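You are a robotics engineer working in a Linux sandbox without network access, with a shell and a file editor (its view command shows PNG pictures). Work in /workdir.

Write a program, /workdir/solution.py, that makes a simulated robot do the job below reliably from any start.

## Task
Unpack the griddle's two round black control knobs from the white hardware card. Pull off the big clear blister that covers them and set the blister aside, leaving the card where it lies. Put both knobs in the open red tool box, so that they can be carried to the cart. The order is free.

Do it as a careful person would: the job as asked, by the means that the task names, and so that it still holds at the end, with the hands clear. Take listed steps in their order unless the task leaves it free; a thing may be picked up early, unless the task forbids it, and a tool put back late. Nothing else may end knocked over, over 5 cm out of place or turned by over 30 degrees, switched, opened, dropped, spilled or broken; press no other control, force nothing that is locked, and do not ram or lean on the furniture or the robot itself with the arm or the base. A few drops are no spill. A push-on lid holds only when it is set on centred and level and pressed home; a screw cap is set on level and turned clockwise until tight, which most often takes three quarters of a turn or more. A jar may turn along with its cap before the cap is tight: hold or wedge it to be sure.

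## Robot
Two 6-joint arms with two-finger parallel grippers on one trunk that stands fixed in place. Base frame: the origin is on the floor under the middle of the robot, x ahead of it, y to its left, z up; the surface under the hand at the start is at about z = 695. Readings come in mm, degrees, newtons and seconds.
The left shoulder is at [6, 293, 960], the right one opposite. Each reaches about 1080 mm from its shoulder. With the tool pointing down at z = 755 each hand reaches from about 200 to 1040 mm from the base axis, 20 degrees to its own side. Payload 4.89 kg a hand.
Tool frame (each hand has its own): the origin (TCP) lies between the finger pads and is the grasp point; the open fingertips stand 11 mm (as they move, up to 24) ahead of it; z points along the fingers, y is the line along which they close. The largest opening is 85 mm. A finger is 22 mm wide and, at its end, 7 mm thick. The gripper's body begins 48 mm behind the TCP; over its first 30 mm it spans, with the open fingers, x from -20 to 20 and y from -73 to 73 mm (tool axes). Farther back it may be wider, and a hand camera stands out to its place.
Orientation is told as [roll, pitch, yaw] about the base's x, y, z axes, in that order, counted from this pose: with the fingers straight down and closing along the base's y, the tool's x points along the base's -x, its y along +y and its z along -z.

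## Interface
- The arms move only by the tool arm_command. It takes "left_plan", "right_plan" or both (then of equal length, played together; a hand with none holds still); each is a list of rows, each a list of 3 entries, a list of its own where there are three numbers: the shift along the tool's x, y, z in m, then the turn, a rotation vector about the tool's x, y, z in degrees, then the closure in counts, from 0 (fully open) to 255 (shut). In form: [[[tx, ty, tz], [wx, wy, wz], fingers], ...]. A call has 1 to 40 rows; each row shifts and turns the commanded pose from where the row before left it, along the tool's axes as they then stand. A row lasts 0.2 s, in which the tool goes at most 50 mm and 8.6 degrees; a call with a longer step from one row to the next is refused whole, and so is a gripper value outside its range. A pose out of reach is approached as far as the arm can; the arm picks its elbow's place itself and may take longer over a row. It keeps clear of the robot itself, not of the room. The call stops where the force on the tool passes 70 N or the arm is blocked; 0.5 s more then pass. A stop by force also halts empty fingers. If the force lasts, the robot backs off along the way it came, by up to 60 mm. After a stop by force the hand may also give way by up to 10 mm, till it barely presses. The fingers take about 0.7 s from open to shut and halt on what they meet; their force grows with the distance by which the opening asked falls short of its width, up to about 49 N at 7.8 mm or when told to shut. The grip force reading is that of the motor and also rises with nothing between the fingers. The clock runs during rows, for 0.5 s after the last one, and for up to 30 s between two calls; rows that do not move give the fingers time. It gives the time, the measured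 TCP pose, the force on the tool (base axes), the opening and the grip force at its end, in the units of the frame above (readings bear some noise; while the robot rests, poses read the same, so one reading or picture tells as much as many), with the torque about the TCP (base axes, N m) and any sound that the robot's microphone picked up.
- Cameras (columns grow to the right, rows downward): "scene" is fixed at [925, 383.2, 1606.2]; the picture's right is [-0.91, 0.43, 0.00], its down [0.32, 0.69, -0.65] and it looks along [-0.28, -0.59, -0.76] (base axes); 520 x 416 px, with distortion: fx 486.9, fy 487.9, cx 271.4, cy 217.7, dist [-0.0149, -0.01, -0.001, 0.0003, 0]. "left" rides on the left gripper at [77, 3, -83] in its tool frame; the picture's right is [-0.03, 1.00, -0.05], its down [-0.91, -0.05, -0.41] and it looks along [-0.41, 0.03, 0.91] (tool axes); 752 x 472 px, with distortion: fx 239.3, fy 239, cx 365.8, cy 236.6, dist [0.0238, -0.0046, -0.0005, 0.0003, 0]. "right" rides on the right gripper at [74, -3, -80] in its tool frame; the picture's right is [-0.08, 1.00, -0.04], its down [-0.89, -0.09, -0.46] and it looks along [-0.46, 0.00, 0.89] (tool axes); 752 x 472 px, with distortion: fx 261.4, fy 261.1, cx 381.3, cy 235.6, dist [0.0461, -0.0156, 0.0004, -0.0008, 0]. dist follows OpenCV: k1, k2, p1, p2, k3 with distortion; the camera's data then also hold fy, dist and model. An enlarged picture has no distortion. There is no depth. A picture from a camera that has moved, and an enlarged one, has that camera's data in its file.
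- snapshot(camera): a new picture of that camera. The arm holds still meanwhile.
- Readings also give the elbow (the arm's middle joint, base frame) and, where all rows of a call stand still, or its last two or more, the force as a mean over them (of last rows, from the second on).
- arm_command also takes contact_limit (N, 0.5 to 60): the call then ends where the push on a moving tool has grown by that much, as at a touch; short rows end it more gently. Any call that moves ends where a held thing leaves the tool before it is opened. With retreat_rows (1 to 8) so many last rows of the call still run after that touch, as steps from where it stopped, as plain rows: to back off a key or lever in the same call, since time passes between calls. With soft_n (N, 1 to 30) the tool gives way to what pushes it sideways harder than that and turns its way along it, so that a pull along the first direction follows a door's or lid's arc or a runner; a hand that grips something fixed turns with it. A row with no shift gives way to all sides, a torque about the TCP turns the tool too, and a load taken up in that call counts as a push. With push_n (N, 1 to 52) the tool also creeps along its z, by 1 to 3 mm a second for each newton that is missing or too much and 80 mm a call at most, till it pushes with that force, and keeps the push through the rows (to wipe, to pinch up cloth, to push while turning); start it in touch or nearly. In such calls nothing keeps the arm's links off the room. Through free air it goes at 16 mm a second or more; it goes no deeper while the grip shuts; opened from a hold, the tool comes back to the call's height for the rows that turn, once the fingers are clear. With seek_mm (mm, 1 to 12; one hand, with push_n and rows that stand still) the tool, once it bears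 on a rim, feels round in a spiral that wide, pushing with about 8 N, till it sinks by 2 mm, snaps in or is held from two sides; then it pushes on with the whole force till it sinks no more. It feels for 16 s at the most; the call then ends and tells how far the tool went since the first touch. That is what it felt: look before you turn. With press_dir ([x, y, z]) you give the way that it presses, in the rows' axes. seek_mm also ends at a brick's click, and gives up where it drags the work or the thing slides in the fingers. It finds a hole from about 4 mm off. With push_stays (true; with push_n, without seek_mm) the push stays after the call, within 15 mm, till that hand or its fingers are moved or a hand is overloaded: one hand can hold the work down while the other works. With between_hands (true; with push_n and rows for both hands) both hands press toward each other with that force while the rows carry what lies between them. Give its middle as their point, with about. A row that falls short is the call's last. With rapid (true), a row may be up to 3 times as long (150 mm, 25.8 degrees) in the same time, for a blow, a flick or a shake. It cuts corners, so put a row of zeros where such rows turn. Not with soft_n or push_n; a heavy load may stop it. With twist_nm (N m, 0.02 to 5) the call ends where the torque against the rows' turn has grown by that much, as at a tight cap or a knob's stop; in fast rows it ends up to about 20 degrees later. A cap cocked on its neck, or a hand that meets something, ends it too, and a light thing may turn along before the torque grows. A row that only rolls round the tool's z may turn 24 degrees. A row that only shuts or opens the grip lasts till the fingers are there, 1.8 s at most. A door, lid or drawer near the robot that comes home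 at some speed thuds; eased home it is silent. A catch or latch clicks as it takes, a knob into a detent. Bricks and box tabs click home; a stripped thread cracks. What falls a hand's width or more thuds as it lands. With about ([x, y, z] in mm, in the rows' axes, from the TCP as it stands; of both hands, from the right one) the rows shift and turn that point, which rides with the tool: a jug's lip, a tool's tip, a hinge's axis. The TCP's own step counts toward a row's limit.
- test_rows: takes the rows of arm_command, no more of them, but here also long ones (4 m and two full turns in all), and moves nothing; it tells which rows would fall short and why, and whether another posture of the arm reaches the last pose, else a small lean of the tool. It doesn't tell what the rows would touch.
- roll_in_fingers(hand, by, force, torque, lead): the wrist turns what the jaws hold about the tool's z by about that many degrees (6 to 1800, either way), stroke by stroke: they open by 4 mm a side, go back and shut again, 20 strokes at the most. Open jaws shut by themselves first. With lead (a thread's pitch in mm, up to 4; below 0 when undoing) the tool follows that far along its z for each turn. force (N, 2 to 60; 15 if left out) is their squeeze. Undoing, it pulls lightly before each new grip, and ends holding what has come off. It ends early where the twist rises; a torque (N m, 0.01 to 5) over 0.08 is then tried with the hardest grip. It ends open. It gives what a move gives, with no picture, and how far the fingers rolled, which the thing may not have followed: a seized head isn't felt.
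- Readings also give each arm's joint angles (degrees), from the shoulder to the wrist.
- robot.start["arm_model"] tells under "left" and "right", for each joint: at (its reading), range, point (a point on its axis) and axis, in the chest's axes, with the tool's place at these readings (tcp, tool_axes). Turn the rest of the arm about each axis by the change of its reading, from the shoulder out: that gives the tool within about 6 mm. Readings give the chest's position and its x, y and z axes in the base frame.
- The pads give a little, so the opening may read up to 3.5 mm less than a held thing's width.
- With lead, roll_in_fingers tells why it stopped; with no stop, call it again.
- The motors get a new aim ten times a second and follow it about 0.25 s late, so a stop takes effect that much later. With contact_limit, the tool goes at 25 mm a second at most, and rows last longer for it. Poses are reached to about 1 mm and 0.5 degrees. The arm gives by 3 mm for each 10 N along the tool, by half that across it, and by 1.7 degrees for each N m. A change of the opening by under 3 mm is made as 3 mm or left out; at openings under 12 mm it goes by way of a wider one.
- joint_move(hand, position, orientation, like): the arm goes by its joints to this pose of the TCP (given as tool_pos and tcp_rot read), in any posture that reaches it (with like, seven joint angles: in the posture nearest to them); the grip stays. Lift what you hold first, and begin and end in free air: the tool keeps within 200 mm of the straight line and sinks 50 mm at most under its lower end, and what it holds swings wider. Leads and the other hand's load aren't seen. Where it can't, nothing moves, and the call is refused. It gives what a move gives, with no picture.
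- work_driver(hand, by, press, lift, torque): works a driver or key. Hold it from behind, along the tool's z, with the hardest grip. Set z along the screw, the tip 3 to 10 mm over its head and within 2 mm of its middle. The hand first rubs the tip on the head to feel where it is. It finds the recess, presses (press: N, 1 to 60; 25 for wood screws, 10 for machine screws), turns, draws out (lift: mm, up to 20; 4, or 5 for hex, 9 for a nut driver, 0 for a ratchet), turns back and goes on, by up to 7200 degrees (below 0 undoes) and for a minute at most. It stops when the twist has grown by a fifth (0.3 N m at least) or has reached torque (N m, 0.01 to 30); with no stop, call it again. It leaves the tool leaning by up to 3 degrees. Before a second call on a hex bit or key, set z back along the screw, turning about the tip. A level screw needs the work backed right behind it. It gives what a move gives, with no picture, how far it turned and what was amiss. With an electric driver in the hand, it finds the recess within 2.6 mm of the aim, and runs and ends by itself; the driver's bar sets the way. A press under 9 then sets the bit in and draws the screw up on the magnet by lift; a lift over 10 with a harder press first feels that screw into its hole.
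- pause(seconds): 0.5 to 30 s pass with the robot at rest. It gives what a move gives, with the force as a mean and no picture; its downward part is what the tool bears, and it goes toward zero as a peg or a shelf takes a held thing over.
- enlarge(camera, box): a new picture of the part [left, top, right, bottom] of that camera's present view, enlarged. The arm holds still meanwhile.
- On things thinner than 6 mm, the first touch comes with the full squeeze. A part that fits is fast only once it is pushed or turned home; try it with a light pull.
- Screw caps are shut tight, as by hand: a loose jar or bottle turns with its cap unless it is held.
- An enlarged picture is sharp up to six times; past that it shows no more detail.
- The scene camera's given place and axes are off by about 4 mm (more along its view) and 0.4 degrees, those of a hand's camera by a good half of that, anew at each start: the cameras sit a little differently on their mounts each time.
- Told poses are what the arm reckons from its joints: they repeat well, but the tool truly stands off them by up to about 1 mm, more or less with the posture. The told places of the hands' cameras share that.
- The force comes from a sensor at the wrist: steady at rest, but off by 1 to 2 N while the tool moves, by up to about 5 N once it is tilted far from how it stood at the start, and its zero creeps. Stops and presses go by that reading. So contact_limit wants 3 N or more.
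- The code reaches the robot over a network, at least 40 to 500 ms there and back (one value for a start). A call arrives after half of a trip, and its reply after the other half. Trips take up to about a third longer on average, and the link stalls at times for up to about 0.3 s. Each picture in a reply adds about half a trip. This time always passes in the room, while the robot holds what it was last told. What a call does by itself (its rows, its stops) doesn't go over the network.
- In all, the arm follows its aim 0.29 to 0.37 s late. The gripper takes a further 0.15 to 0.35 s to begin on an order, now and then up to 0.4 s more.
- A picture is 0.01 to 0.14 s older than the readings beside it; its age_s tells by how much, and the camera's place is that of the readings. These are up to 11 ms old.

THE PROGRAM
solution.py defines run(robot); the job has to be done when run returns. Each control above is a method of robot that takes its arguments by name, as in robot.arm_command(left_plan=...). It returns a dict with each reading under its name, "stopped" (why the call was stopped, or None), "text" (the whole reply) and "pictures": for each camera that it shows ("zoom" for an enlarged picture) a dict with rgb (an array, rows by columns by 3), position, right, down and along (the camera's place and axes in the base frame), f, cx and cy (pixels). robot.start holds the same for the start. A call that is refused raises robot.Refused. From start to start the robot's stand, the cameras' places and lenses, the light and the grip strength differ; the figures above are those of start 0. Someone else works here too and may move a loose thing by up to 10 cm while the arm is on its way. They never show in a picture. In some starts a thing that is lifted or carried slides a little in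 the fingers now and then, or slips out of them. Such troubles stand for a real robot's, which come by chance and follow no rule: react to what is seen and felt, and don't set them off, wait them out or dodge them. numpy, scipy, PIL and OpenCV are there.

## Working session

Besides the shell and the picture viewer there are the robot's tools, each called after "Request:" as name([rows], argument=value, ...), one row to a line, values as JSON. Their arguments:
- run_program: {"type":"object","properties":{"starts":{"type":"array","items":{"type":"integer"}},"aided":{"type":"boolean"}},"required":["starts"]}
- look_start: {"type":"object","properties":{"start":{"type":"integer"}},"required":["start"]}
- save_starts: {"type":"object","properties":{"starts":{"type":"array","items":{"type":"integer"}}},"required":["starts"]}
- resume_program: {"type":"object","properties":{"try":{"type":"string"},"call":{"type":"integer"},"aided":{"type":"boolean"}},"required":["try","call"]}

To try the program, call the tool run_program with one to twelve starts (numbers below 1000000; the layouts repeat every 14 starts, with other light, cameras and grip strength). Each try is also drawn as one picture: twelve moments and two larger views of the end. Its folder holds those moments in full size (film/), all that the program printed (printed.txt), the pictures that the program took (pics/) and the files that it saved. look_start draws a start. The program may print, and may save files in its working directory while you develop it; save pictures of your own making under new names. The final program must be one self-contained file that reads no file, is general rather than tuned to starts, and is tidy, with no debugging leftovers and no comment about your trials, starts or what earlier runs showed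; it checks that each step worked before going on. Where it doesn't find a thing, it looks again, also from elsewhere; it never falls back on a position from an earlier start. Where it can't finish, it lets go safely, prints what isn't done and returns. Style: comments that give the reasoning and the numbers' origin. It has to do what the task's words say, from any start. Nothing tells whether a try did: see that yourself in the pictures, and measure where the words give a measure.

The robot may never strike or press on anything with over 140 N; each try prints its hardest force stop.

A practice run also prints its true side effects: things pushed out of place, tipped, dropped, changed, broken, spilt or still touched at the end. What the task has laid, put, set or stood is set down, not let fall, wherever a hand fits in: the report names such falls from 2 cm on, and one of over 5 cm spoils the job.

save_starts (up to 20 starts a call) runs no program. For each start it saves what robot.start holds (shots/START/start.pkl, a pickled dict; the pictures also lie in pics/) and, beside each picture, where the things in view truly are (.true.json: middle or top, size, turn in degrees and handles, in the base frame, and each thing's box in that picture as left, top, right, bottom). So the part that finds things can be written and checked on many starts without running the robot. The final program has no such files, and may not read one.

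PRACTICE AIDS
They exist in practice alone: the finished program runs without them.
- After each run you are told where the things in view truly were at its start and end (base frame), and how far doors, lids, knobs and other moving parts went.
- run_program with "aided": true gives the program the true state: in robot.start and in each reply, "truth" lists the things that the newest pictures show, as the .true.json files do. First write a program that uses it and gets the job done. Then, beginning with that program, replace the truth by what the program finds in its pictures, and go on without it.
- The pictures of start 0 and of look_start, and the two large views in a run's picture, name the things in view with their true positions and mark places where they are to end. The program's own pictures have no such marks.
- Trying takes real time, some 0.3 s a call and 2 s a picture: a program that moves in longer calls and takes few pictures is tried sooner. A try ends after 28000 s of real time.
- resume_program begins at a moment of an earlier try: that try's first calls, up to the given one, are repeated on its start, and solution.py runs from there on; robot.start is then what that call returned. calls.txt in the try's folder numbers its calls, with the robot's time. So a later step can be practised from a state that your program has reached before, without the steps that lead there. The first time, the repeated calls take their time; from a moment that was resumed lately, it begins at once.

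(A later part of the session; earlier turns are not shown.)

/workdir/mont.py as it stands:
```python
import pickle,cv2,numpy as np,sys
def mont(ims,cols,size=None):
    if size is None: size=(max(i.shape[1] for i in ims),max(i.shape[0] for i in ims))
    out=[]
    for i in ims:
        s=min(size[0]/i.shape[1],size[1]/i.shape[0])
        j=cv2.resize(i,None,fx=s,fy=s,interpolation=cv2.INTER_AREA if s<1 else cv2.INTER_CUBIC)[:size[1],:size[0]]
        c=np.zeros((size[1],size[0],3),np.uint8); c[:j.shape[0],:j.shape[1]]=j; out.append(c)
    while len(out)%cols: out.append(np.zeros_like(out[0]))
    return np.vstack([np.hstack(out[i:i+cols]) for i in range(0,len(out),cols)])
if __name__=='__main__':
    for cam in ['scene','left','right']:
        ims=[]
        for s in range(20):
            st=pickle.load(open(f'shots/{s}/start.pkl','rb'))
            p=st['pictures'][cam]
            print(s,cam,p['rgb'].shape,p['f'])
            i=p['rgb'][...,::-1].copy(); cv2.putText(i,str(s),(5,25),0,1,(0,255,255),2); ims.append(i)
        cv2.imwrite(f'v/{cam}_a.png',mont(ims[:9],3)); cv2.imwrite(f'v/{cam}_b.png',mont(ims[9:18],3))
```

View /workdir/v/a.png

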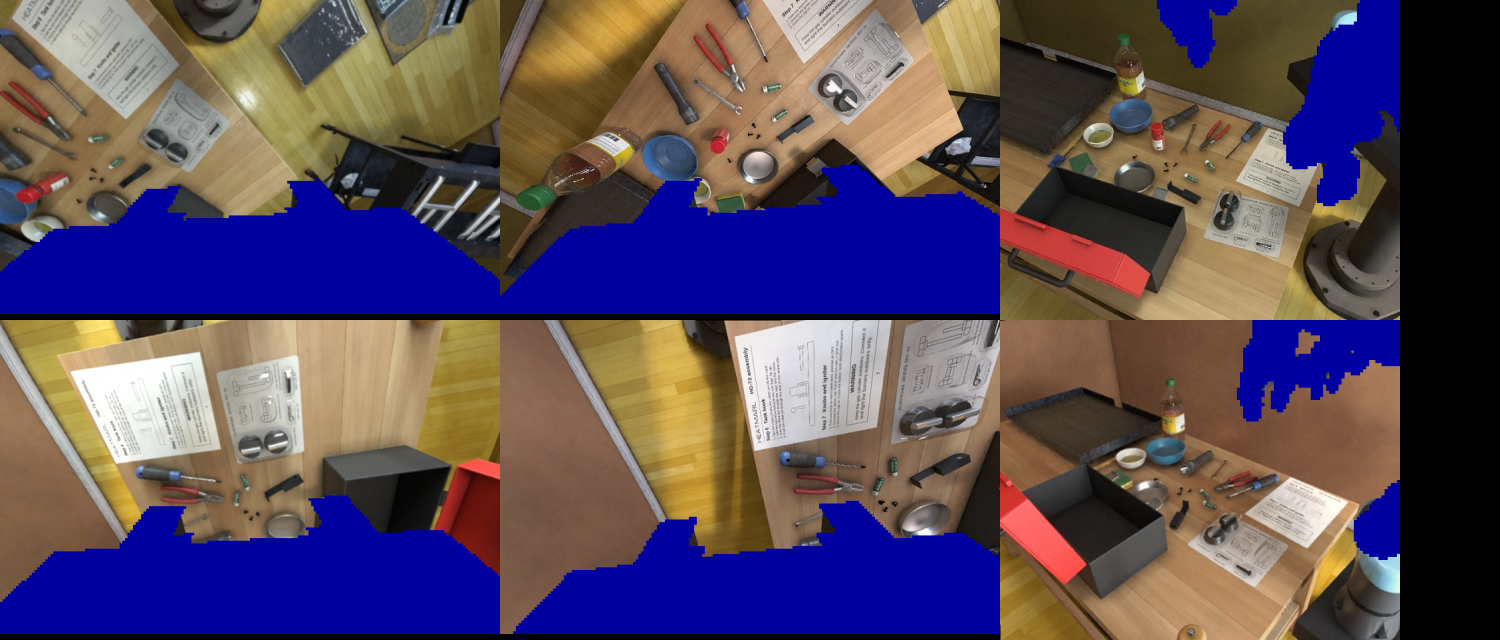

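```bash
cd /workdir && ls && cat src/a_head.py && cat src/b_arm.py
```

```text
base.py
dv.py
lib0.py
lst.py
m.py
mont.py
pics
runs
shots
solution.py
src
start0
t.py
t1.py
v
vt.py
from dataclasses import astuple, dataclass, replace
from itertools import combinations, product

import cv2
import numpy as np
from scipy import ndimage
from scipy.optimize import least_squares
from scipy.spatial.transform import Rotation
DEBUG={}
CARD_WIDTH=.808; CORNER_SIGNS=((-1,-1),(1,-1),(1,1),(-1,1))
WIDE_OPEN=85.3; SPARE_STRETCH=6; BRISK=220; CARRY=130; GUARDED=25; GENTLE=10
BLISTER_MIDDLE=(-.306,.06); BLISTER_WIDTH=.322; BLISTER_LENGTH=.63; KNOB_DIAMETER=.258
HOLD_MIDDLE=(.10,.226); HOLD_SPAN=.228
USUAL_CARD_LENGTH=228.0; USUAL_BOX=(228.0,410.0,132.0)
# --------------------------------------------------------------------------
# Geometry
# --------------------------------------------------------------------------

UP = np.array([0.0, 0.0, 1.0])
FINGERS_DOWN = np.diag([-1.0, 1.0, -1.0])  # the tool's axes at roll = pitch = yaw = 0


class Trouble(Exception):
    """A step did not work; the text says which."""


def norm(v):
    return np.linalg.norm(v, axis=-1)


def wrap(angle):
    return (angle + 180.0) % 360.0 - 180.0


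def heading(yaw):
    """The level unit vector at this yaw."""
    a = np.radians(yaw)
    return np.stack([np.cos(a), np.sin(a), np.zeros_like(a)], -1)


def yaw_of(v):
    return np.degrees(np.arctan2(v[..., 1], v[..., 0]))


def turn(rotvec):
    return Rotation.from_rotvec(np.asarray(rotvec, float), degrees=True).as_matrix()


def tool_frame(yaw, pitch=0.0):
    """Tool axes with a level closing line.

    The camera sits opposite to the heading; a positive pitch lays the wrist
    over toward the heading, a negative one toward the camera.
    """
    return turn(yaw * UP) @ FINGERS_DOWN @ turn([0.0, pitch, 0.0])


def yaw_and_lean(frame):
    """Split tool axes into a yaw and a level rotation vector that follows it."""
    axis = np.cross(-UP, frame[:, 2])
    lean = axis * np.degrees(np.arctan2(norm(axis), -frame[2, 2])) / max(norm(axis), 1e-9)
    return float(yaw_of(-(turn(-lean) @ frame)[:, 0])), lean


@dataclass
class Placed:
    """A level frame on the bench: u runs along its yaw, v to the left of that."""
    x: float
    y: float
    z: float
    yaw: float

    def at(self, u=0.0, v=0.0, height=0.0):
        return self.to_base(np.stack(np.broadcast_arrays(u, v, height), -1))

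    def axes(self):
        return np.array([heading(self.yaw), heading(self.yaw + 90), UP])

    def to_base(self, points):
        return np.asarray(points, float) @ self.axes() + [self.x, self.y, self.z]

    def to_own(self, points):
        return (np.asarray(points, float) - [self.x, self.y, self.z]) @ self.axes().T


@dataclass
class Card(Placed):
    """The card's top face; u points away from the knob blister."""
    length: float

    def spot(self, share, height=0.0):
        """The point at (u, v), given in card lengths."""
        return self.at(share[0] * self.length, share[1] * self.length, height)

    def corners(self):
        return np.array([self.spot((a * 0.5, b * CARD_WIDTH / 2)) for a, b in CORNER_SIGNS])

    def outline(self, _eye):
        """The corners' numbers for each edge that stands out against the bench."""
        return [(i, (i + 1) % 4) for i in range(4)]


@dataclass
class Box(Placed):
    """The tool box's foot; u points from the latches to the hinge."""
    width: float
    length: float
    height: float

    def corners(self):
        """Four at the foot, then four at the rim."""
        return self.to_base([(a * self.width / 2, b * self.length / 2, height)
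                             for height in (0, self.height) for a, b in CORNER_SIGNS])

    def outline(self, eye):
        """The corners' numbers for each edge of the silhouette seen from there."""
        u, v, _ = self.to_own(eye)
        facing = [v < -self.length / 2, u > self.width / 2, v > self.length / 2, u < -self.width / 2]
        level = [(i, (i + 1) % 4) if facing[i] else (i + 4, (i + 1) % 4 + 4) for i in range(4)]
        return level + [(i, i + 4) for i in range(4) if facing[i] != facing[i - 1]]

    def clearance(self, centres, radii):
        """The least gap between these spheres and the walls, latches and lid."""
        a, b, h = self.width / 2, self.length / 2, self.height
        slabs = [((-a, -b, 0), (-a, b, h)), ((-a, -b, 0), (a, -b, h)), ((-a, b, 0), (a, b, h)),
                 # The open latches stand some 50 mm out of the front wall.
                 ((-a - 50, -0.65 * b, 0.5 * h), (-a, 0.65 * b, h)),
                 # The lid is as high as the box is wide, and leans back from the hinge.
                 ((a, -b, 0), (a + 100, b, h + 2 * a))]
        own = self.to_own(centres)
        return np.min([(norm(own - np.clip(own, low, high)) - radii).min(-1) for low, high in slabs], 0)


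# --------------------------------------------------------------------------
# The arms
# --------------------------------------------------------------------------

def tip_ahead(opening):
    """How far the fingertips stand ahead of the TCP: 11 mm open, 24 shut, on an arc."""
    return float(np.interp(opening, [30, 50, 70, 78, 85], [24, 22.5, 19, 15, 11]))


def hand_spheres(place, frame, opening=WIDE_OPEN):
    """Centres and radii of spheres that cover a hand's outline, for one pose or for many."""
    finger, tip = opening / 2 + 5, tip_ahead(opening)
    jaw = [(finger, tip - 9, 13), (finger + 2, tip - 27, 15),  # pad
           (finger + 14, tip - 54, 20), (55, -75, 20)]  # knuckles
    spheres = np.array(
        [(0, side * y, z, r) for y, z, r in jaw for side in (-1, 1)]
        + [(0, 0, z, 40) for z in (-110, -135, -160, -190, -220, -250)]  # palm and wrist
        + [(-37, 0, -90, 24), (-37, 0, -110, 24), (81, 0, -98, 24)], float)  # housing and camera
    return np.asarray(place)[..., None, :] + spheres[:, :3] @ np.swapaxes(frame, -1, -2), spheres[:, 3]


def gap_between(first, second):
    """The least gap between two sets of spheres."""
    (centres_a, radii_a), (centres_b, radii_b) = first, second
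    return float((norm(centres_a[:, None] - centres_b) - radii_a[:, None] - radii_b).min())


class Link:
    """The way to the robot; keeps the newest readings."""

    def __init__(self, robot):
        self.robot = robot
        self.readings = dict(robot.start)

    def call(self, control, **arguments):
        try:
            reply = getattr(self.robot, control)(**arguments)
        except self.robot.Refused as refusal:
            raise Trouble(f'{control} was refused ({refusal})') from refusal
        self.readings.update(reply)
        return reply


class Arm:
    """One arm: what it can reach, and moves given in the base frame."""

    def __init__(self, link, name):
        self.link, self.name = link, name
        self.side = 1.0 if name == 'left' else -1.0
        start = link.readings
        model = start['arm_model'][name]
        points, axes = np.array(model['point']), np.array(model['axis'])

        def span(i, j):
            return norm(np.cross(points[j] - points[i], axes[1]))

        self.base = np.array(start['chest position']) + points[0] @ np.array(start['chest axes'])
        self.upper_arm, self.forearm = span(1, 3), span(3, 4)
        self.wrist_offset = abs((points[6] - points[0]) @ axes[1])
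        self.wrist_link = abs((points[6] - points[5]) @ axes[5])
        self.hand_length = abs((model['tcp'] - points[5]) @ axes[6])
        self.aim = self.place, self.frame
        self.opening = WIDE_OPEN

    def reading(self, what):
        return np.array(self.link.readings[f'{self.name}_{what}'], float)

    @property
    def place(self):
        return self.reading('tool_pos')

    @property
    def frame(self):
        return Rotation.from_euler('xyz', self.reading('tcp_rot'), degrees=True).as_matrix() @ FINGERS_DOWN

    @property
    def width(self):
        return float(self.reading('grip_width'))

    @property
    def force(self):
        return self.reading('wrist_force')

    def posture(self, place, frame):
        """Solve the elbow-up posture for one pose or many.

        Returns the length by which the arm could still stretch (far below 0
        where a joint's range forbids the pose) and the corners of the arm's
        middle line. Shoulder, elbow and first wrist joint have parallel axes,
        so they make a triangle in an upright plane.
        """
        along = frame[..., 2]
        wrist = place - self.hand_length * along
        distance = np.maximum(norm((wrist - self.base)[..., :2]), self.wrist_offset + 1)
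        bearing = yaw_of(wrist - self.base) + self.side * np.degrees(np.arcsin(self.wrist_offset / distance))
        across = heading(bearing + 90)
        swivel = np.cross(along, across)
        swivel = swivel / norm(swivel)[..., None]
        inward = -self.side * self.wrist_offset * across
        knee = wrist - self.wrist_link * swivel
        shoulder = self.base + inward
        stretch = norm(knee - shoulder)
        line = (knee - shoulder) / stretch[..., None]
        foot = np.minimum((stretch ** 2 + self.upper_arm ** 2 - self.forearm ** 2) / (2 * stretch), self.upper_arm)
        rise = np.sqrt(self.upper_arm ** 2 - foot ** 2)
        elbow = shoulder + foot[..., None] * line + rise[..., None] * np.cross(line, across)
        roll = np.degrees(np.arctan2((swivel * frame[..., 1]).sum(-1), -(swivel * frame[..., 0]).sum(-1)))
        # The last joint ends at 175 degrees; nearer than 230 mm the hand meets the shoulder.
        allowed = (np.abs(roll) < 160) & (distance > 230)
        spare = np.where(allowed, self.upper_arm + self.forearm - stretch, -1000.0)
        return spare, [shoulder, elbow, elbow - inward, knee - inward, knee, wrist]

    def reaches(self, place, frame):
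        return self.posture(place, frame)[0] > SPARE_STRETCH

    def spheres(self, place, frame, opening=WIDE_OPEN):
        """Spheres that cover the arm and its hand; the links are some 100 mm thick."""
        corners = self.posture(place, frame)[1]
        links = [a + t * (b - a) for a, b, count in zip(corners, corners[1:], (8, 2, 7, 3, 2))
                 for t in np.arange(count) / count]
        hand, radii = hand_spheres(place, frame, opening)
        return np.concatenate([np.stack(links, -2), hand], -2), np.r_[[55.0] * len(links), radii]

    def way(self, place, frame, speed):
        """Poses, one for each row, on the straight way from the present aim."""
        ends = []
        for p, f in (self.aim, (place, frame)):
            yaw, lean = yaw_and_lean(f)
            # Counting the yaw from the arm's bearing never crosses the wrist's stop.
            bearing = yaw_of(p - self.hand_length * f[:, 2] - self.base) + self.side * 12
            ends.append(np.r_[p, lean, bearing + wrap(yaw - bearing)])
        change = ends[1] - ends[0]
        # A row lasts 0.2 s and may turn by 8.6 degrees.
        count = int(np.ceil(max(norm(change[:3]) / (0.2 * speed), (norm(change[3:6]) + abs(change[6])) / 8, 1)))
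        steps = np.ones(count) if speed <= GUARDED else np.r_[0.15, 0.5, np.ones(count), 0.5, 0.15]
        states = [ends[0] + share * change for share in np.cumsum(steps) / steps.sum()]
        return [(s[:3], turn(s[3:6]) @ tool_frame(s[6])) for s in states]

    def play(self, rows, **options):
        closure = int(np.clip(round(255 * (1 - self.opening / WIDE_OPEN)), 0, 255))
        plan = [[[float(x) / 1000 for x in shift], [float(x) for x in spin], closure] for shift, spin in rows]
        return self.link.call('arm_command', **{f'{self.name}_plan': plan}, **options)

    def try_move(self, place, frame=None, speed=None, **options):
        """Go straight to a pose. Returns why the robot stopped short, or None."""
        frame = self.aim[1] if frame is None else frame
        poses = [self.aim] + self.way(np.asarray(place, float), frame, speed or BRISK)
        rows = [(f0.T @ (p1 - p0), Rotation.from_matrix(f0.T @ f1).as_rotvec(degrees=True))
                for (p0, f0), (p1, f1) in zip(poses, poses[1:])]
        stopped = None
        while rows and not stopped:
            stopped, rows = self.play(rows[:40], **options)['stopped'], rows[40:]
        self.aim = poses[-1]
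        # Under the loads of this job the arm gives by less than 12 mm.
        if not stopped and norm(self.place - self.aim[0]) > 12:
            stopped = 'it fell short of its aim'
        if stopped:
            self.aim = self.place, self.frame
        return stopped

    def move(self, place, frame=None, speed=None):
        stopped = self.try_move(place, frame, speed)
        if stopped:
            raise Trouble(f'the {self.name} arm stopped on its way ({stopped})')

    def rise_to(self, z, speed=None):
        if self.aim[0][2] < z - 1:
            self.move(np.r_[self.aim[0][:2], z], speed=speed)

    def feel_down_to(self, z, speed, force=4.0):
        """Lower the tool to this height. Returns why it stopped sooner, or None."""
        return self.try_move(np.r_[self.aim[0][:2], z], speed=speed, contact_limit=force)

    def set_opening(self, opening):
        self.opening = float(np.clip(opening, 0, WIDE_OPEN))
        return self.play([(np.zeros(3), np.zeros(3))])
```

```bash
cd /workdir && cat src/c_vision.py && cat src/dbg.py && cat dv.py t1.py
```

```text
# --------------------------------------------------------------------------
# Pictures
# --------------------------------------------------------------------------

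class View:
    """A picture with its camera. Pixels that show the robot itself read as NaN.

    mount is the camera's error on its bracket (a shift in mm and a rotation
    vector in degrees, in its own axes), shared by all views of that camera.
    """

    def __init__(self, camera, picture, mount, arms):
        self.camera, self.mount = camera, mount
        self.told_eye = np.array(picture['position'], float)
        self.told_axes = np.array([picture[key] for key in ('right', 'down', 'along')], float).T
        self.matrix = np.array([[picture['f'], 0, picture['cx']],
                                [0, picture.get('fy', picture['f']), picture['cy']], [0, 0, 1]], float)
        self.distortion = np.array(picture.get('dist', np.zeros(5)), float)
        # In logarithms, light and colour cast only add constants; the 12 keeps grain out of the blacks.
        self.colours = np.log(np.asarray(picture['rgb'], np.float32) + 12)
        self.colours[self.robot_mask(arms)] = np.nan

    def pose(self, mount=None):
        mount = self.mount if mount is None else mount
        return self.told_eye + self.told_axes @ mount[:3], self.told_axes @ turn(mount[3:])

    @property
    def eye(self):
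        return self.pose()[0]

    def robot_mask(self, arms):
        rows, columns = self.colours.shape[:2]
        pixels = np.stack(np.meshgrid(np.arange(1.5, columns, 4), np.arange(1.5, rows, 4)), -1)
        rays = self.rays(pixels) @ self.told_axes.T
        hidden = np.zeros(rays.shape[:2], bool)
        for arm in arms:
            centres, radii = arm.spheres(arm.place, arm.frame, arm.width)
            if arm.name == self.camera:
                # The own jaws are too near for spheres: test the rays where they cross the jaws' two flat sides.
                eye, own = (self.told_eye - arm.place) @ arm.frame, rays @ arm.frame
                for x in (-12, 12):
                    hit = eye + own * ((x - eye[0]) / np.minimum(own[..., :1], -1e-6))
                    out, back = np.abs(hit[..., 1]) - arm.width / 2, tip_ahead(arm.width) - hit[..., 2]
                    hidden |= ((back > -4) & (out > -4) & (out < 20)) | ((back > 28) & (out < 50) & (x > 0))
                keep = norm(centres - self.told_eye) > 160
                centres, radii = centres[keep], radii[keep]
            offsets = centres - self.told_eye
            ahead = rays @ offsets.T
            hidden |= ((ahead > 0) & (norm(offsets) ** 2 - ahead ** 2 < (radii + 8) ** 2)).any(-1)
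        return cv2.resize(hidden.astype(np.uint8), (columns, rows), interpolation=cv2.INTER_NEAREST) > 0

    def rays(self, pixels):
        """Unit rays through these pixels, in the camera's own axes."""
        flat = cv2.undistortPoints(pixels.reshape(-1, 1, 2), self.matrix, self.distortion).reshape(pixels.shape)
        rays = np.concatenate([flat, np.ones_like(flat[..., :1])], -1)
        return rays / norm(rays)[..., None]

    def pixels(self, points):
        eye, axes = self.pose()
        own = (points - eye) @ axes
        depth = np.maximum(own[..., 2], 1e-3)
        x, y = own[..., 0] / depth, own[..., 1] / depth
        k1, k2, p1, p2, k3 = self.distortion
        r2 = np.minimum(x * x + y * y, 4.0)  # the lens formula folds back far outside the picture
        radial = 1 + r2 * (k1 + r2 * (k2 + r2 * k3))
        bent = np.stack([x * radial + 2 * p1 * x * y + p2 * (r2 + 2 * x * x),
                         y * radial + p1 * (r2 + 2 * y * y) + 2 * p2 * x * y], -1)
        return np.where((r2 < 4)[..., None], bent * self.matrix.diagonal()[:2] + self.matrix[:2, 2], -9.0)

    def read(self, points):
        """The log colours at a two-dimensional array of points in the base frame."""
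        return cv2.remap(self.colours, self.pixels(points).astype(np.float32), None, cv2.INTER_LINEAR,
                         borderValue=(np.nan,) * 3)


def paleness(colours):
    """High on white, grey and black; low on wood, which lacks blue."""
    return colours[..., 2] - colours[..., 0]


def blackness(colours):
    """High on the box and the knobs; low on wood, paper and the red lid alike."""
    return -colours[..., 0]


def level_grid(frame, half_size, step, height=0.0):
    """A square of points round a frame's origin; columns run along u, rows along v."""
    ticks = np.arange(-half_size, half_size + step / 2, step)
    return frame.at(ticks[None, :], ticks[:, None], height)


def known_mean(layers, otherwise):
    """The mean over the first axis, leaving out NaN."""
    count = np.isfinite(layers).sum(0)
    return np.where(count > 0, np.nansum(layers, 0) / np.maximum(count, 1), otherwise).astype(np.float32)


def trace_outline(view, thing, feature, reach):
    """Look for a thing's edges within reach (mm) of where it is thought to be.

    Returns the rays to the edge points found, the corner numbers of their
    edges, and the number of points that were in view.
    """
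    corners, eye = thing.corners(), view.eye
    rays, edges, in_view = [np.zeros((0, 3))], [], 0
    for i, j in thing.outline(eye):
        line = (corners[j] - corners[i]) / norm(corners[j] - corners[i])
        # Corners are rounded, so the points begin 12 mm from them.
        points = np.linspace(corners[i] + 12 * line, corners[j] - 12 * line, 20)
        outward = np.cross(corners[i] - eye, line)
        outward *= np.sign(outward @ (corners[i] - corners.mean(0))) / norm(outward)
        pixel = norm(points.mean(0) - eye) / view.matrix[0, 0]
        offsets = np.arange(-reach - 3 * pixel, reach + 3 * pixel, pixel / 4)
        across = points[:, None] + offsets[:, None] * outward
        profiles = np.mean([feature(view.read(across + shift * line)) for shift in (-3, -1, 1, 3)], 0)
        # The slope under a blur of one pixel, scaled to read as the height of a sharp step.
        drop = -10 * ndimage.gaussian_filter1d(profiles, 4, axis=1, order=1, mode='nearest')
        visible = np.isfinite(drop[:, len(offsets) // 2])
        drop = np.nan_to_num(drop)
        # Of equally clear steps, the one nearer to the expected place wins.
        peaks = (drop == ndimage.maximum_filter1d(drop, 9, axis=1)) & (drop > 0.06)
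        merit = np.where(peaks, np.minimum(drop, 0.5) * (1 - 0.5 * np.abs(offsets) / offsets[-1]), 0)
        found = visible & peaks.any(1)
        in_view += visible.sum()
        if found.any():
            rays.append(view.rays(view.pixels(across[found, merit.argmax(1)[found]])))
            edges += [(i, j)] * found.sum()
    return np.concatenate(rays), np.array(edges, int).reshape(-1, 2), in_view


def fit_outline(views, thing, feature, reaches, doubt, calibrate=False):
    """Move and size a card or box until its edges lie on those in the pictures.

    doubt tells for each of the thing's numbers how far it may be off. With
    calibrate, the cameras' mounts are fitted along with it. Returns the thing
    and the share of its visible outline that lies on an edge.
    """
    kind, first = type(thing), np.array(astuple(thing), float)
    mounts = {view.camera: view.mount for view in views} if calibrate else {}
    # The mounts' stated errors: 4 mm and 0.4 degrees, a good half of that on a hand.
    spread = np.concatenate([doubt] + [np.repeat([4.0, 0.4], 3) * (1 if name == 'scene' else 0.55) for name in mounts])
    expected = np.r_[first, np.zeros(6 * len(mounts))]
    numbers = np.concatenate([first, *mounts.values()])

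    def misses(x, traces):
        """By how many pixels each ray passes its edge."""
        corners = kind(*x[:len(first)]).corners()
        fitted = dict(zip(mounts, x[len(first):].reshape(-1, 6)))
        result = []
        for view, (rays, edges, _) in zip(views, traces):
            eye, axes = view.pose(fitted.get(view.camera))
            normals = np.cross(corners[edges[:, 0]] - eye, corners[edges[:, 1]] - eye)
            result.append((rays @ axes.T * normals).sum(-1) / norm(normals) * view.matrix[0, 0])
        return np.concatenate(result)

    def cost(x, traces, tolerance):
        # Points on one edge share their errors, so each counts as two pixels
        # uncertain; misses far beyond the tolerance are other things' edges.
        miss = misses(x, traces) / tolerance
        return np.r_[tolerance / 2 * np.sign(miss) * np.sqrt(np.log1p(miss ** 2)), (x - expected) / spread]

    support = 0.0
    for reach in reaches:
        traces = [trace_outline(view, thing, feature, reach) for view in views]
        numbers = least_squares(cost, numbers, x_scale=spread, max_nfev=25, args=(traces, max(reach / 8, 0.6))).x
        thing = kind(*map(float, numbers[:len(first)]))
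        # Less than half an outline (40 points) in view cannot give full support.
        support = (np.abs(misses(numbers, traces)) < 2).sum() / max(sum(trace[2] for trace in traces), 40)
    for mount, fitted in zip(mounts.values(), numbers[len(first):].reshape(-1, 6)):
        mount[:] = fitted
    return thing, float(support)


# --------------------------------------------------------------------------
# Finding the card and the box
# --------------------------------------------------------------------------

def card_pattern(length, step):
    """The card in paleness and blackness: a pale oblong on wood, with two dark discs."""
    u = np.arange(-round(0.6 * length / step), round(0.6 * length / step) + 1)[None, :] * step / length
    v = np.arange(-round(0.5 * length / step), round(0.5 * length / step) + 1)[:, None] * step / length
    face = (np.abs(u) < 0.5) & (np.abs(v) < CARD_WIDTH / 2)
    knobs = np.hypot(u - BLISTER_MIDDLE[0], np.abs(v - BLISTER_MIDDLE[1]) - BLISTER_LENGTH / 4) < KNOB_DIAMETER / 2
    return [cv2.GaussianBlur(layer.astype(np.float32), (0, 0), 1) for layer in (face, knobs)]


def search_card(view, bench_z, lengths):
    """The card anywhere in one view, taken to lie at this height; None if it isn't there."""
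    step, guesses = 8.0, []
    patterns = [card_pattern(length, step) for length in lengths]
    for yaw in range(0, 360, 10):
        grid = level_grid(Placed(600, 0, bench_z, yaw), 1000, step)  # all that the arms reach
        colours = view.read(grid)
        layers = [np.nan_to_num(layer, nan=np.nanmedian(layer)) for layer in (paleness(colours), blackness(colours))]
        for length, pattern in zip(lengths, patterns):
            face, knobs = (np.maximum(cv2.matchTemplate(layer, part, cv2.TM_CCOEFF_NORMED), 0)
                           for layer, part in zip(layers, pattern))
            _, score, _, (column, row) = cv2.minMaxLoc(face * knobs)
            middle = grid[row + pattern[0].shape[0] // 2, column + pattern[0].shape[1] // 2]
            guesses.append((score, Card(*middle, yaw, length)))
    for score, guess in sorted(guesses, key=lambda g: -g[0])[:6]:
        card, support = fit_outline([view], guess, paleness, (20, 8, 4), [30, 30, 0.01, 15, 40])
        if score > 0.12 and support > 0.65 and abs(card.length / guess.length - 1) < 0.15:
            return card
    return None


def locate_card(views, bench_z):
    """The card from views whose distance to the bench is only guessed; None if none shows it.

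    Each view that finds it gives a sight line to its middle. The two that pass
    nearest to each other fix its height; a lone one goes by the card's usual size.
    """
    lengths = USUAL_CARD_LENGTH * 1.13 ** np.arange(-2, 3)
    found = [(view, card) for view in views if (card := search_card(view, bench_z, lengths))]
    sizes = np.arange(0.75, 1.25, 0.002) * USUAL_CARD_LENGTH
    lines = [view.eye + (card.at() - view.eye) * (sizes / card.length)[:, None] for view, card in found]
    best = None
    for i, j in combinations(range(len(found)), 2):
        gaps = norm(lines[i][:, None] - lines[j])
        a, b = np.unravel_index(gaps.argmin(), gaps.shape)
        if gaps[a, b] < (best[0] if best else 25) and abs(wrap(found[i][1].yaw - found[j][1].yaw)) < 8:
            best = gaps[a, b], Card(*(lines[i][a] + lines[j][b]) / 2, found[i][1].yaw, (sizes[a] + sizes[b]) / 2)
    if best:
        return best[1]
    return Card(*lines[0][len(sizes) // 2], found[0][1].yaw, USUAL_CARD_LENGTH) if found else None


def search_box(views, bench_z):
    """The tool box: a black block with a red lid standing behind it. None if it isn't seen."""
    step, (width, length, height) = 15.0, USUAL_BOX
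    whole = level_grid(Placed(600, 0, bench_z, 0), 700, step)
    # The bench and the floor make up most of a picture; the box is under half as bright.
    limits = [np.nanpercentile(blackness(view.read(whole)), 30) + 0.6 for view in views]

    def shown(grid, heights, test):
        colours = [(view.read(grid + h * UP), limit) for h in heights for view, limit in zip(views, limits)]
        return known_mean([np.where(np.isnan(c[..., 0]), np.nan, test(c, limit)) for c, limit in colours], 0.3)

    def red(colours, _limit):
        return colours[..., 0] - colours[..., 1] > 0.7  # wood stays under 0.55

    def mean_over(layer, u_size, v_size):
        return cv2.blur(layer, (int(u_size / step) | 1, int(v_size / step) | 1))

    guesses = []
    for yaw in range(0, 360, 10):
        grid = level_grid(Placed(700, 0, bench_z, yaw), 1100, step)
        body = shown(grid, (0.1 * height, 0.9 * height), lambda c, limit: (blackness(c) > limit) | red(c, limit)) ** 2
        lid = shown(grid + (width / 2 + 55) * heading(yaw), (height + 0.3 * width, height + 0.7 * width), red) ** 2
        score = (np.maximum(mean_over(body, width, length) - 0.8 * mean_over(body, width + 120, length + 120), 0)
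                 * mean_over(lid, 45, length))
        _, top, _, (column, row) = cv2.minMaxLoc(score)
        guesses.append((top, Box(*grid[row, column], yaw, *USUAL_BOX)))
    fits = [fit_outline(views, guess, blackness, (50, 30, 15, 6), [40, 40, 1, 15, 25, 35, 12])
            for _, guess in sorted(guesses, key=lambda g: -g[0])[:3]]
    box, support = max(fits, key=lambda fit: fit[1])
    DEBUG['box']=support
    plausible = np.all(np.abs(np.array(astuple(box)[4:]) / USUAL_BOX - 1) < 0.3)
    return box if plausible and support > 0.4 else None



import pickle as _pk
_log=open('log.txt','w'); _pics=[]; TRUTH={}
def dbg(*a): print(*a,file=_log,flush=True)
def _note(r):
    seen={}
    for t in r.get('truth') or []: seen.setdefault(t['name'],[]).append(t)
    TRUTH.update(seen)
_call=Link.call
def _dcall(self,control,**kw):
    r=_call(self,control,**kw); _note(r); R=self.readings
    _dcall.n+=1
    if control=='arm_command':
        h='left' if 'left_plan' in kw else 'right'
        tail=r['text'].split('chest axes')[1].split(']]',1)[1].strip().replace('\n',' | ')
        dbg(_dcall.n,R['clock'],h[0],len(kw[h+'_plan']),R[h+'_tool_pos'],R[h+'_tcp_rot'],'F',R[h+'_wrist_force'],'w',R[h+'_grip_width'],R[h+'_grip_force'],tail.replace("the force on the tool changed by as much as was asked; the commanded pose now lies on the row's line, as far along as the tool got",'TOUCH'),
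            *(['#',[(t['centre'],t['tilt']) for n in('knob blister','control knob') for t in TRUTH.get(n,[])]] if TRUTH else []))
    elif r.get('pictures'):
        for k,p in r['pictures'].items():
            _pics.append(dict(cam=kw['camera'],kind=k,call=_dcall.n,truth=r.get('truth'),readings={a:b for a,b in R.items() if a.startswith(('left_','right_'))},meta={a:b for a,b in p.items() if a!='rgb'}))
        _pk.dump(_pics,open('pics.pkl','wb')); dbg(_dcall.n,R['clock'],control,kw,'pic',len(_pics)-1)
    else: dbg(_dcall.n,control,r['text'][:200] if control=='test_rows' else '')
    return r
_dcall.n=0
Link.call=_dcall
import time,sys,warnings
exec(''.join(open(f'src/{n}.py').read() for n in('a_head','b_arm','c_vision','d_more','e_plan') if __import__('os').path.exists(f'src/{n}.py')))
from vt import start,truth,run_pics
from mont import mont
class _R: pass
def mkarms(st):
    r=_R();r.start=st;l=Link(r);return [Arm(l,'left'),Arm(l,'right')]
def start_views(s):
    st=start(s);arms=mkarms(st);M={c:np.zeros(6) for c in('scene','left','right')}
    return [View(c,st['pictures'][c],M[c],arms) for c in ('left','right','scene')],M,arms
def run_views(run,M,arms):
    out=[]
    for p in run_pics(run):
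        arms[0].link.readings.update(p['readings']); v=View(p['cam'],p['pic'],M[p['cam']],arms); v.truth=p['truth']; v.rgb=p['pic']['rgb']; v.readings=p['readings']; out.append(v)
    return out
def tcard(T): c=T['hardware card'][0]; return Card(*c['centre'][:2],c['foot_top_z'][0]+1,c['yaw'],c['size'][0])
def tbox(T): c=T['tool box'][0]; return Box(*c['centre'][:2],c['foot_top_z'][0],c['yaw']+90,c['size'][1],c['size'][0],c['size'][2])
def err(a,b):
    if a is None: return None
    d=np.array(astuple(a))-astuple(b);d[3]=wrap(d[3]);d[:3]=b.axes()@d[:3];return np.round(d,1).tolist()
def img(c): return np.clip(np.nan_to_num(np.exp(c)-12,nan=0)+np.isnan(c)*np.array([0,0,160]),0,255).astype(np.uint8)[...,::-1].copy()
from dv import *
ims=[]
for s in range(int(sys.argv[1]),int(sys.argv[2])):
    V,M,arms=start_views(s);T=truth(s);t=time.time()
    z0=min(a.place[2] for a in arms)-370
    c=locate_card(V,z0);t1=time.time()
    c2,sup=fit_outline(V,c,paleness,(12,5,3),[20,20,20,5,20],True)
    b=search_box(V,c2.z-1)
    print(s,round(z0-tcard(T).z),err(c2,tcard(T)),round(sup,2),'box',err(b,tbox(T)),round(DEBUG['box'],2),round(t1-t,1),round(time.time()-t1,1),flush=True)
    if s<2: ims+=[img(v.colours) for v in V]
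if ims: cv2.imwrite('v/a.png',mont(ims,3,(500,320)))
```

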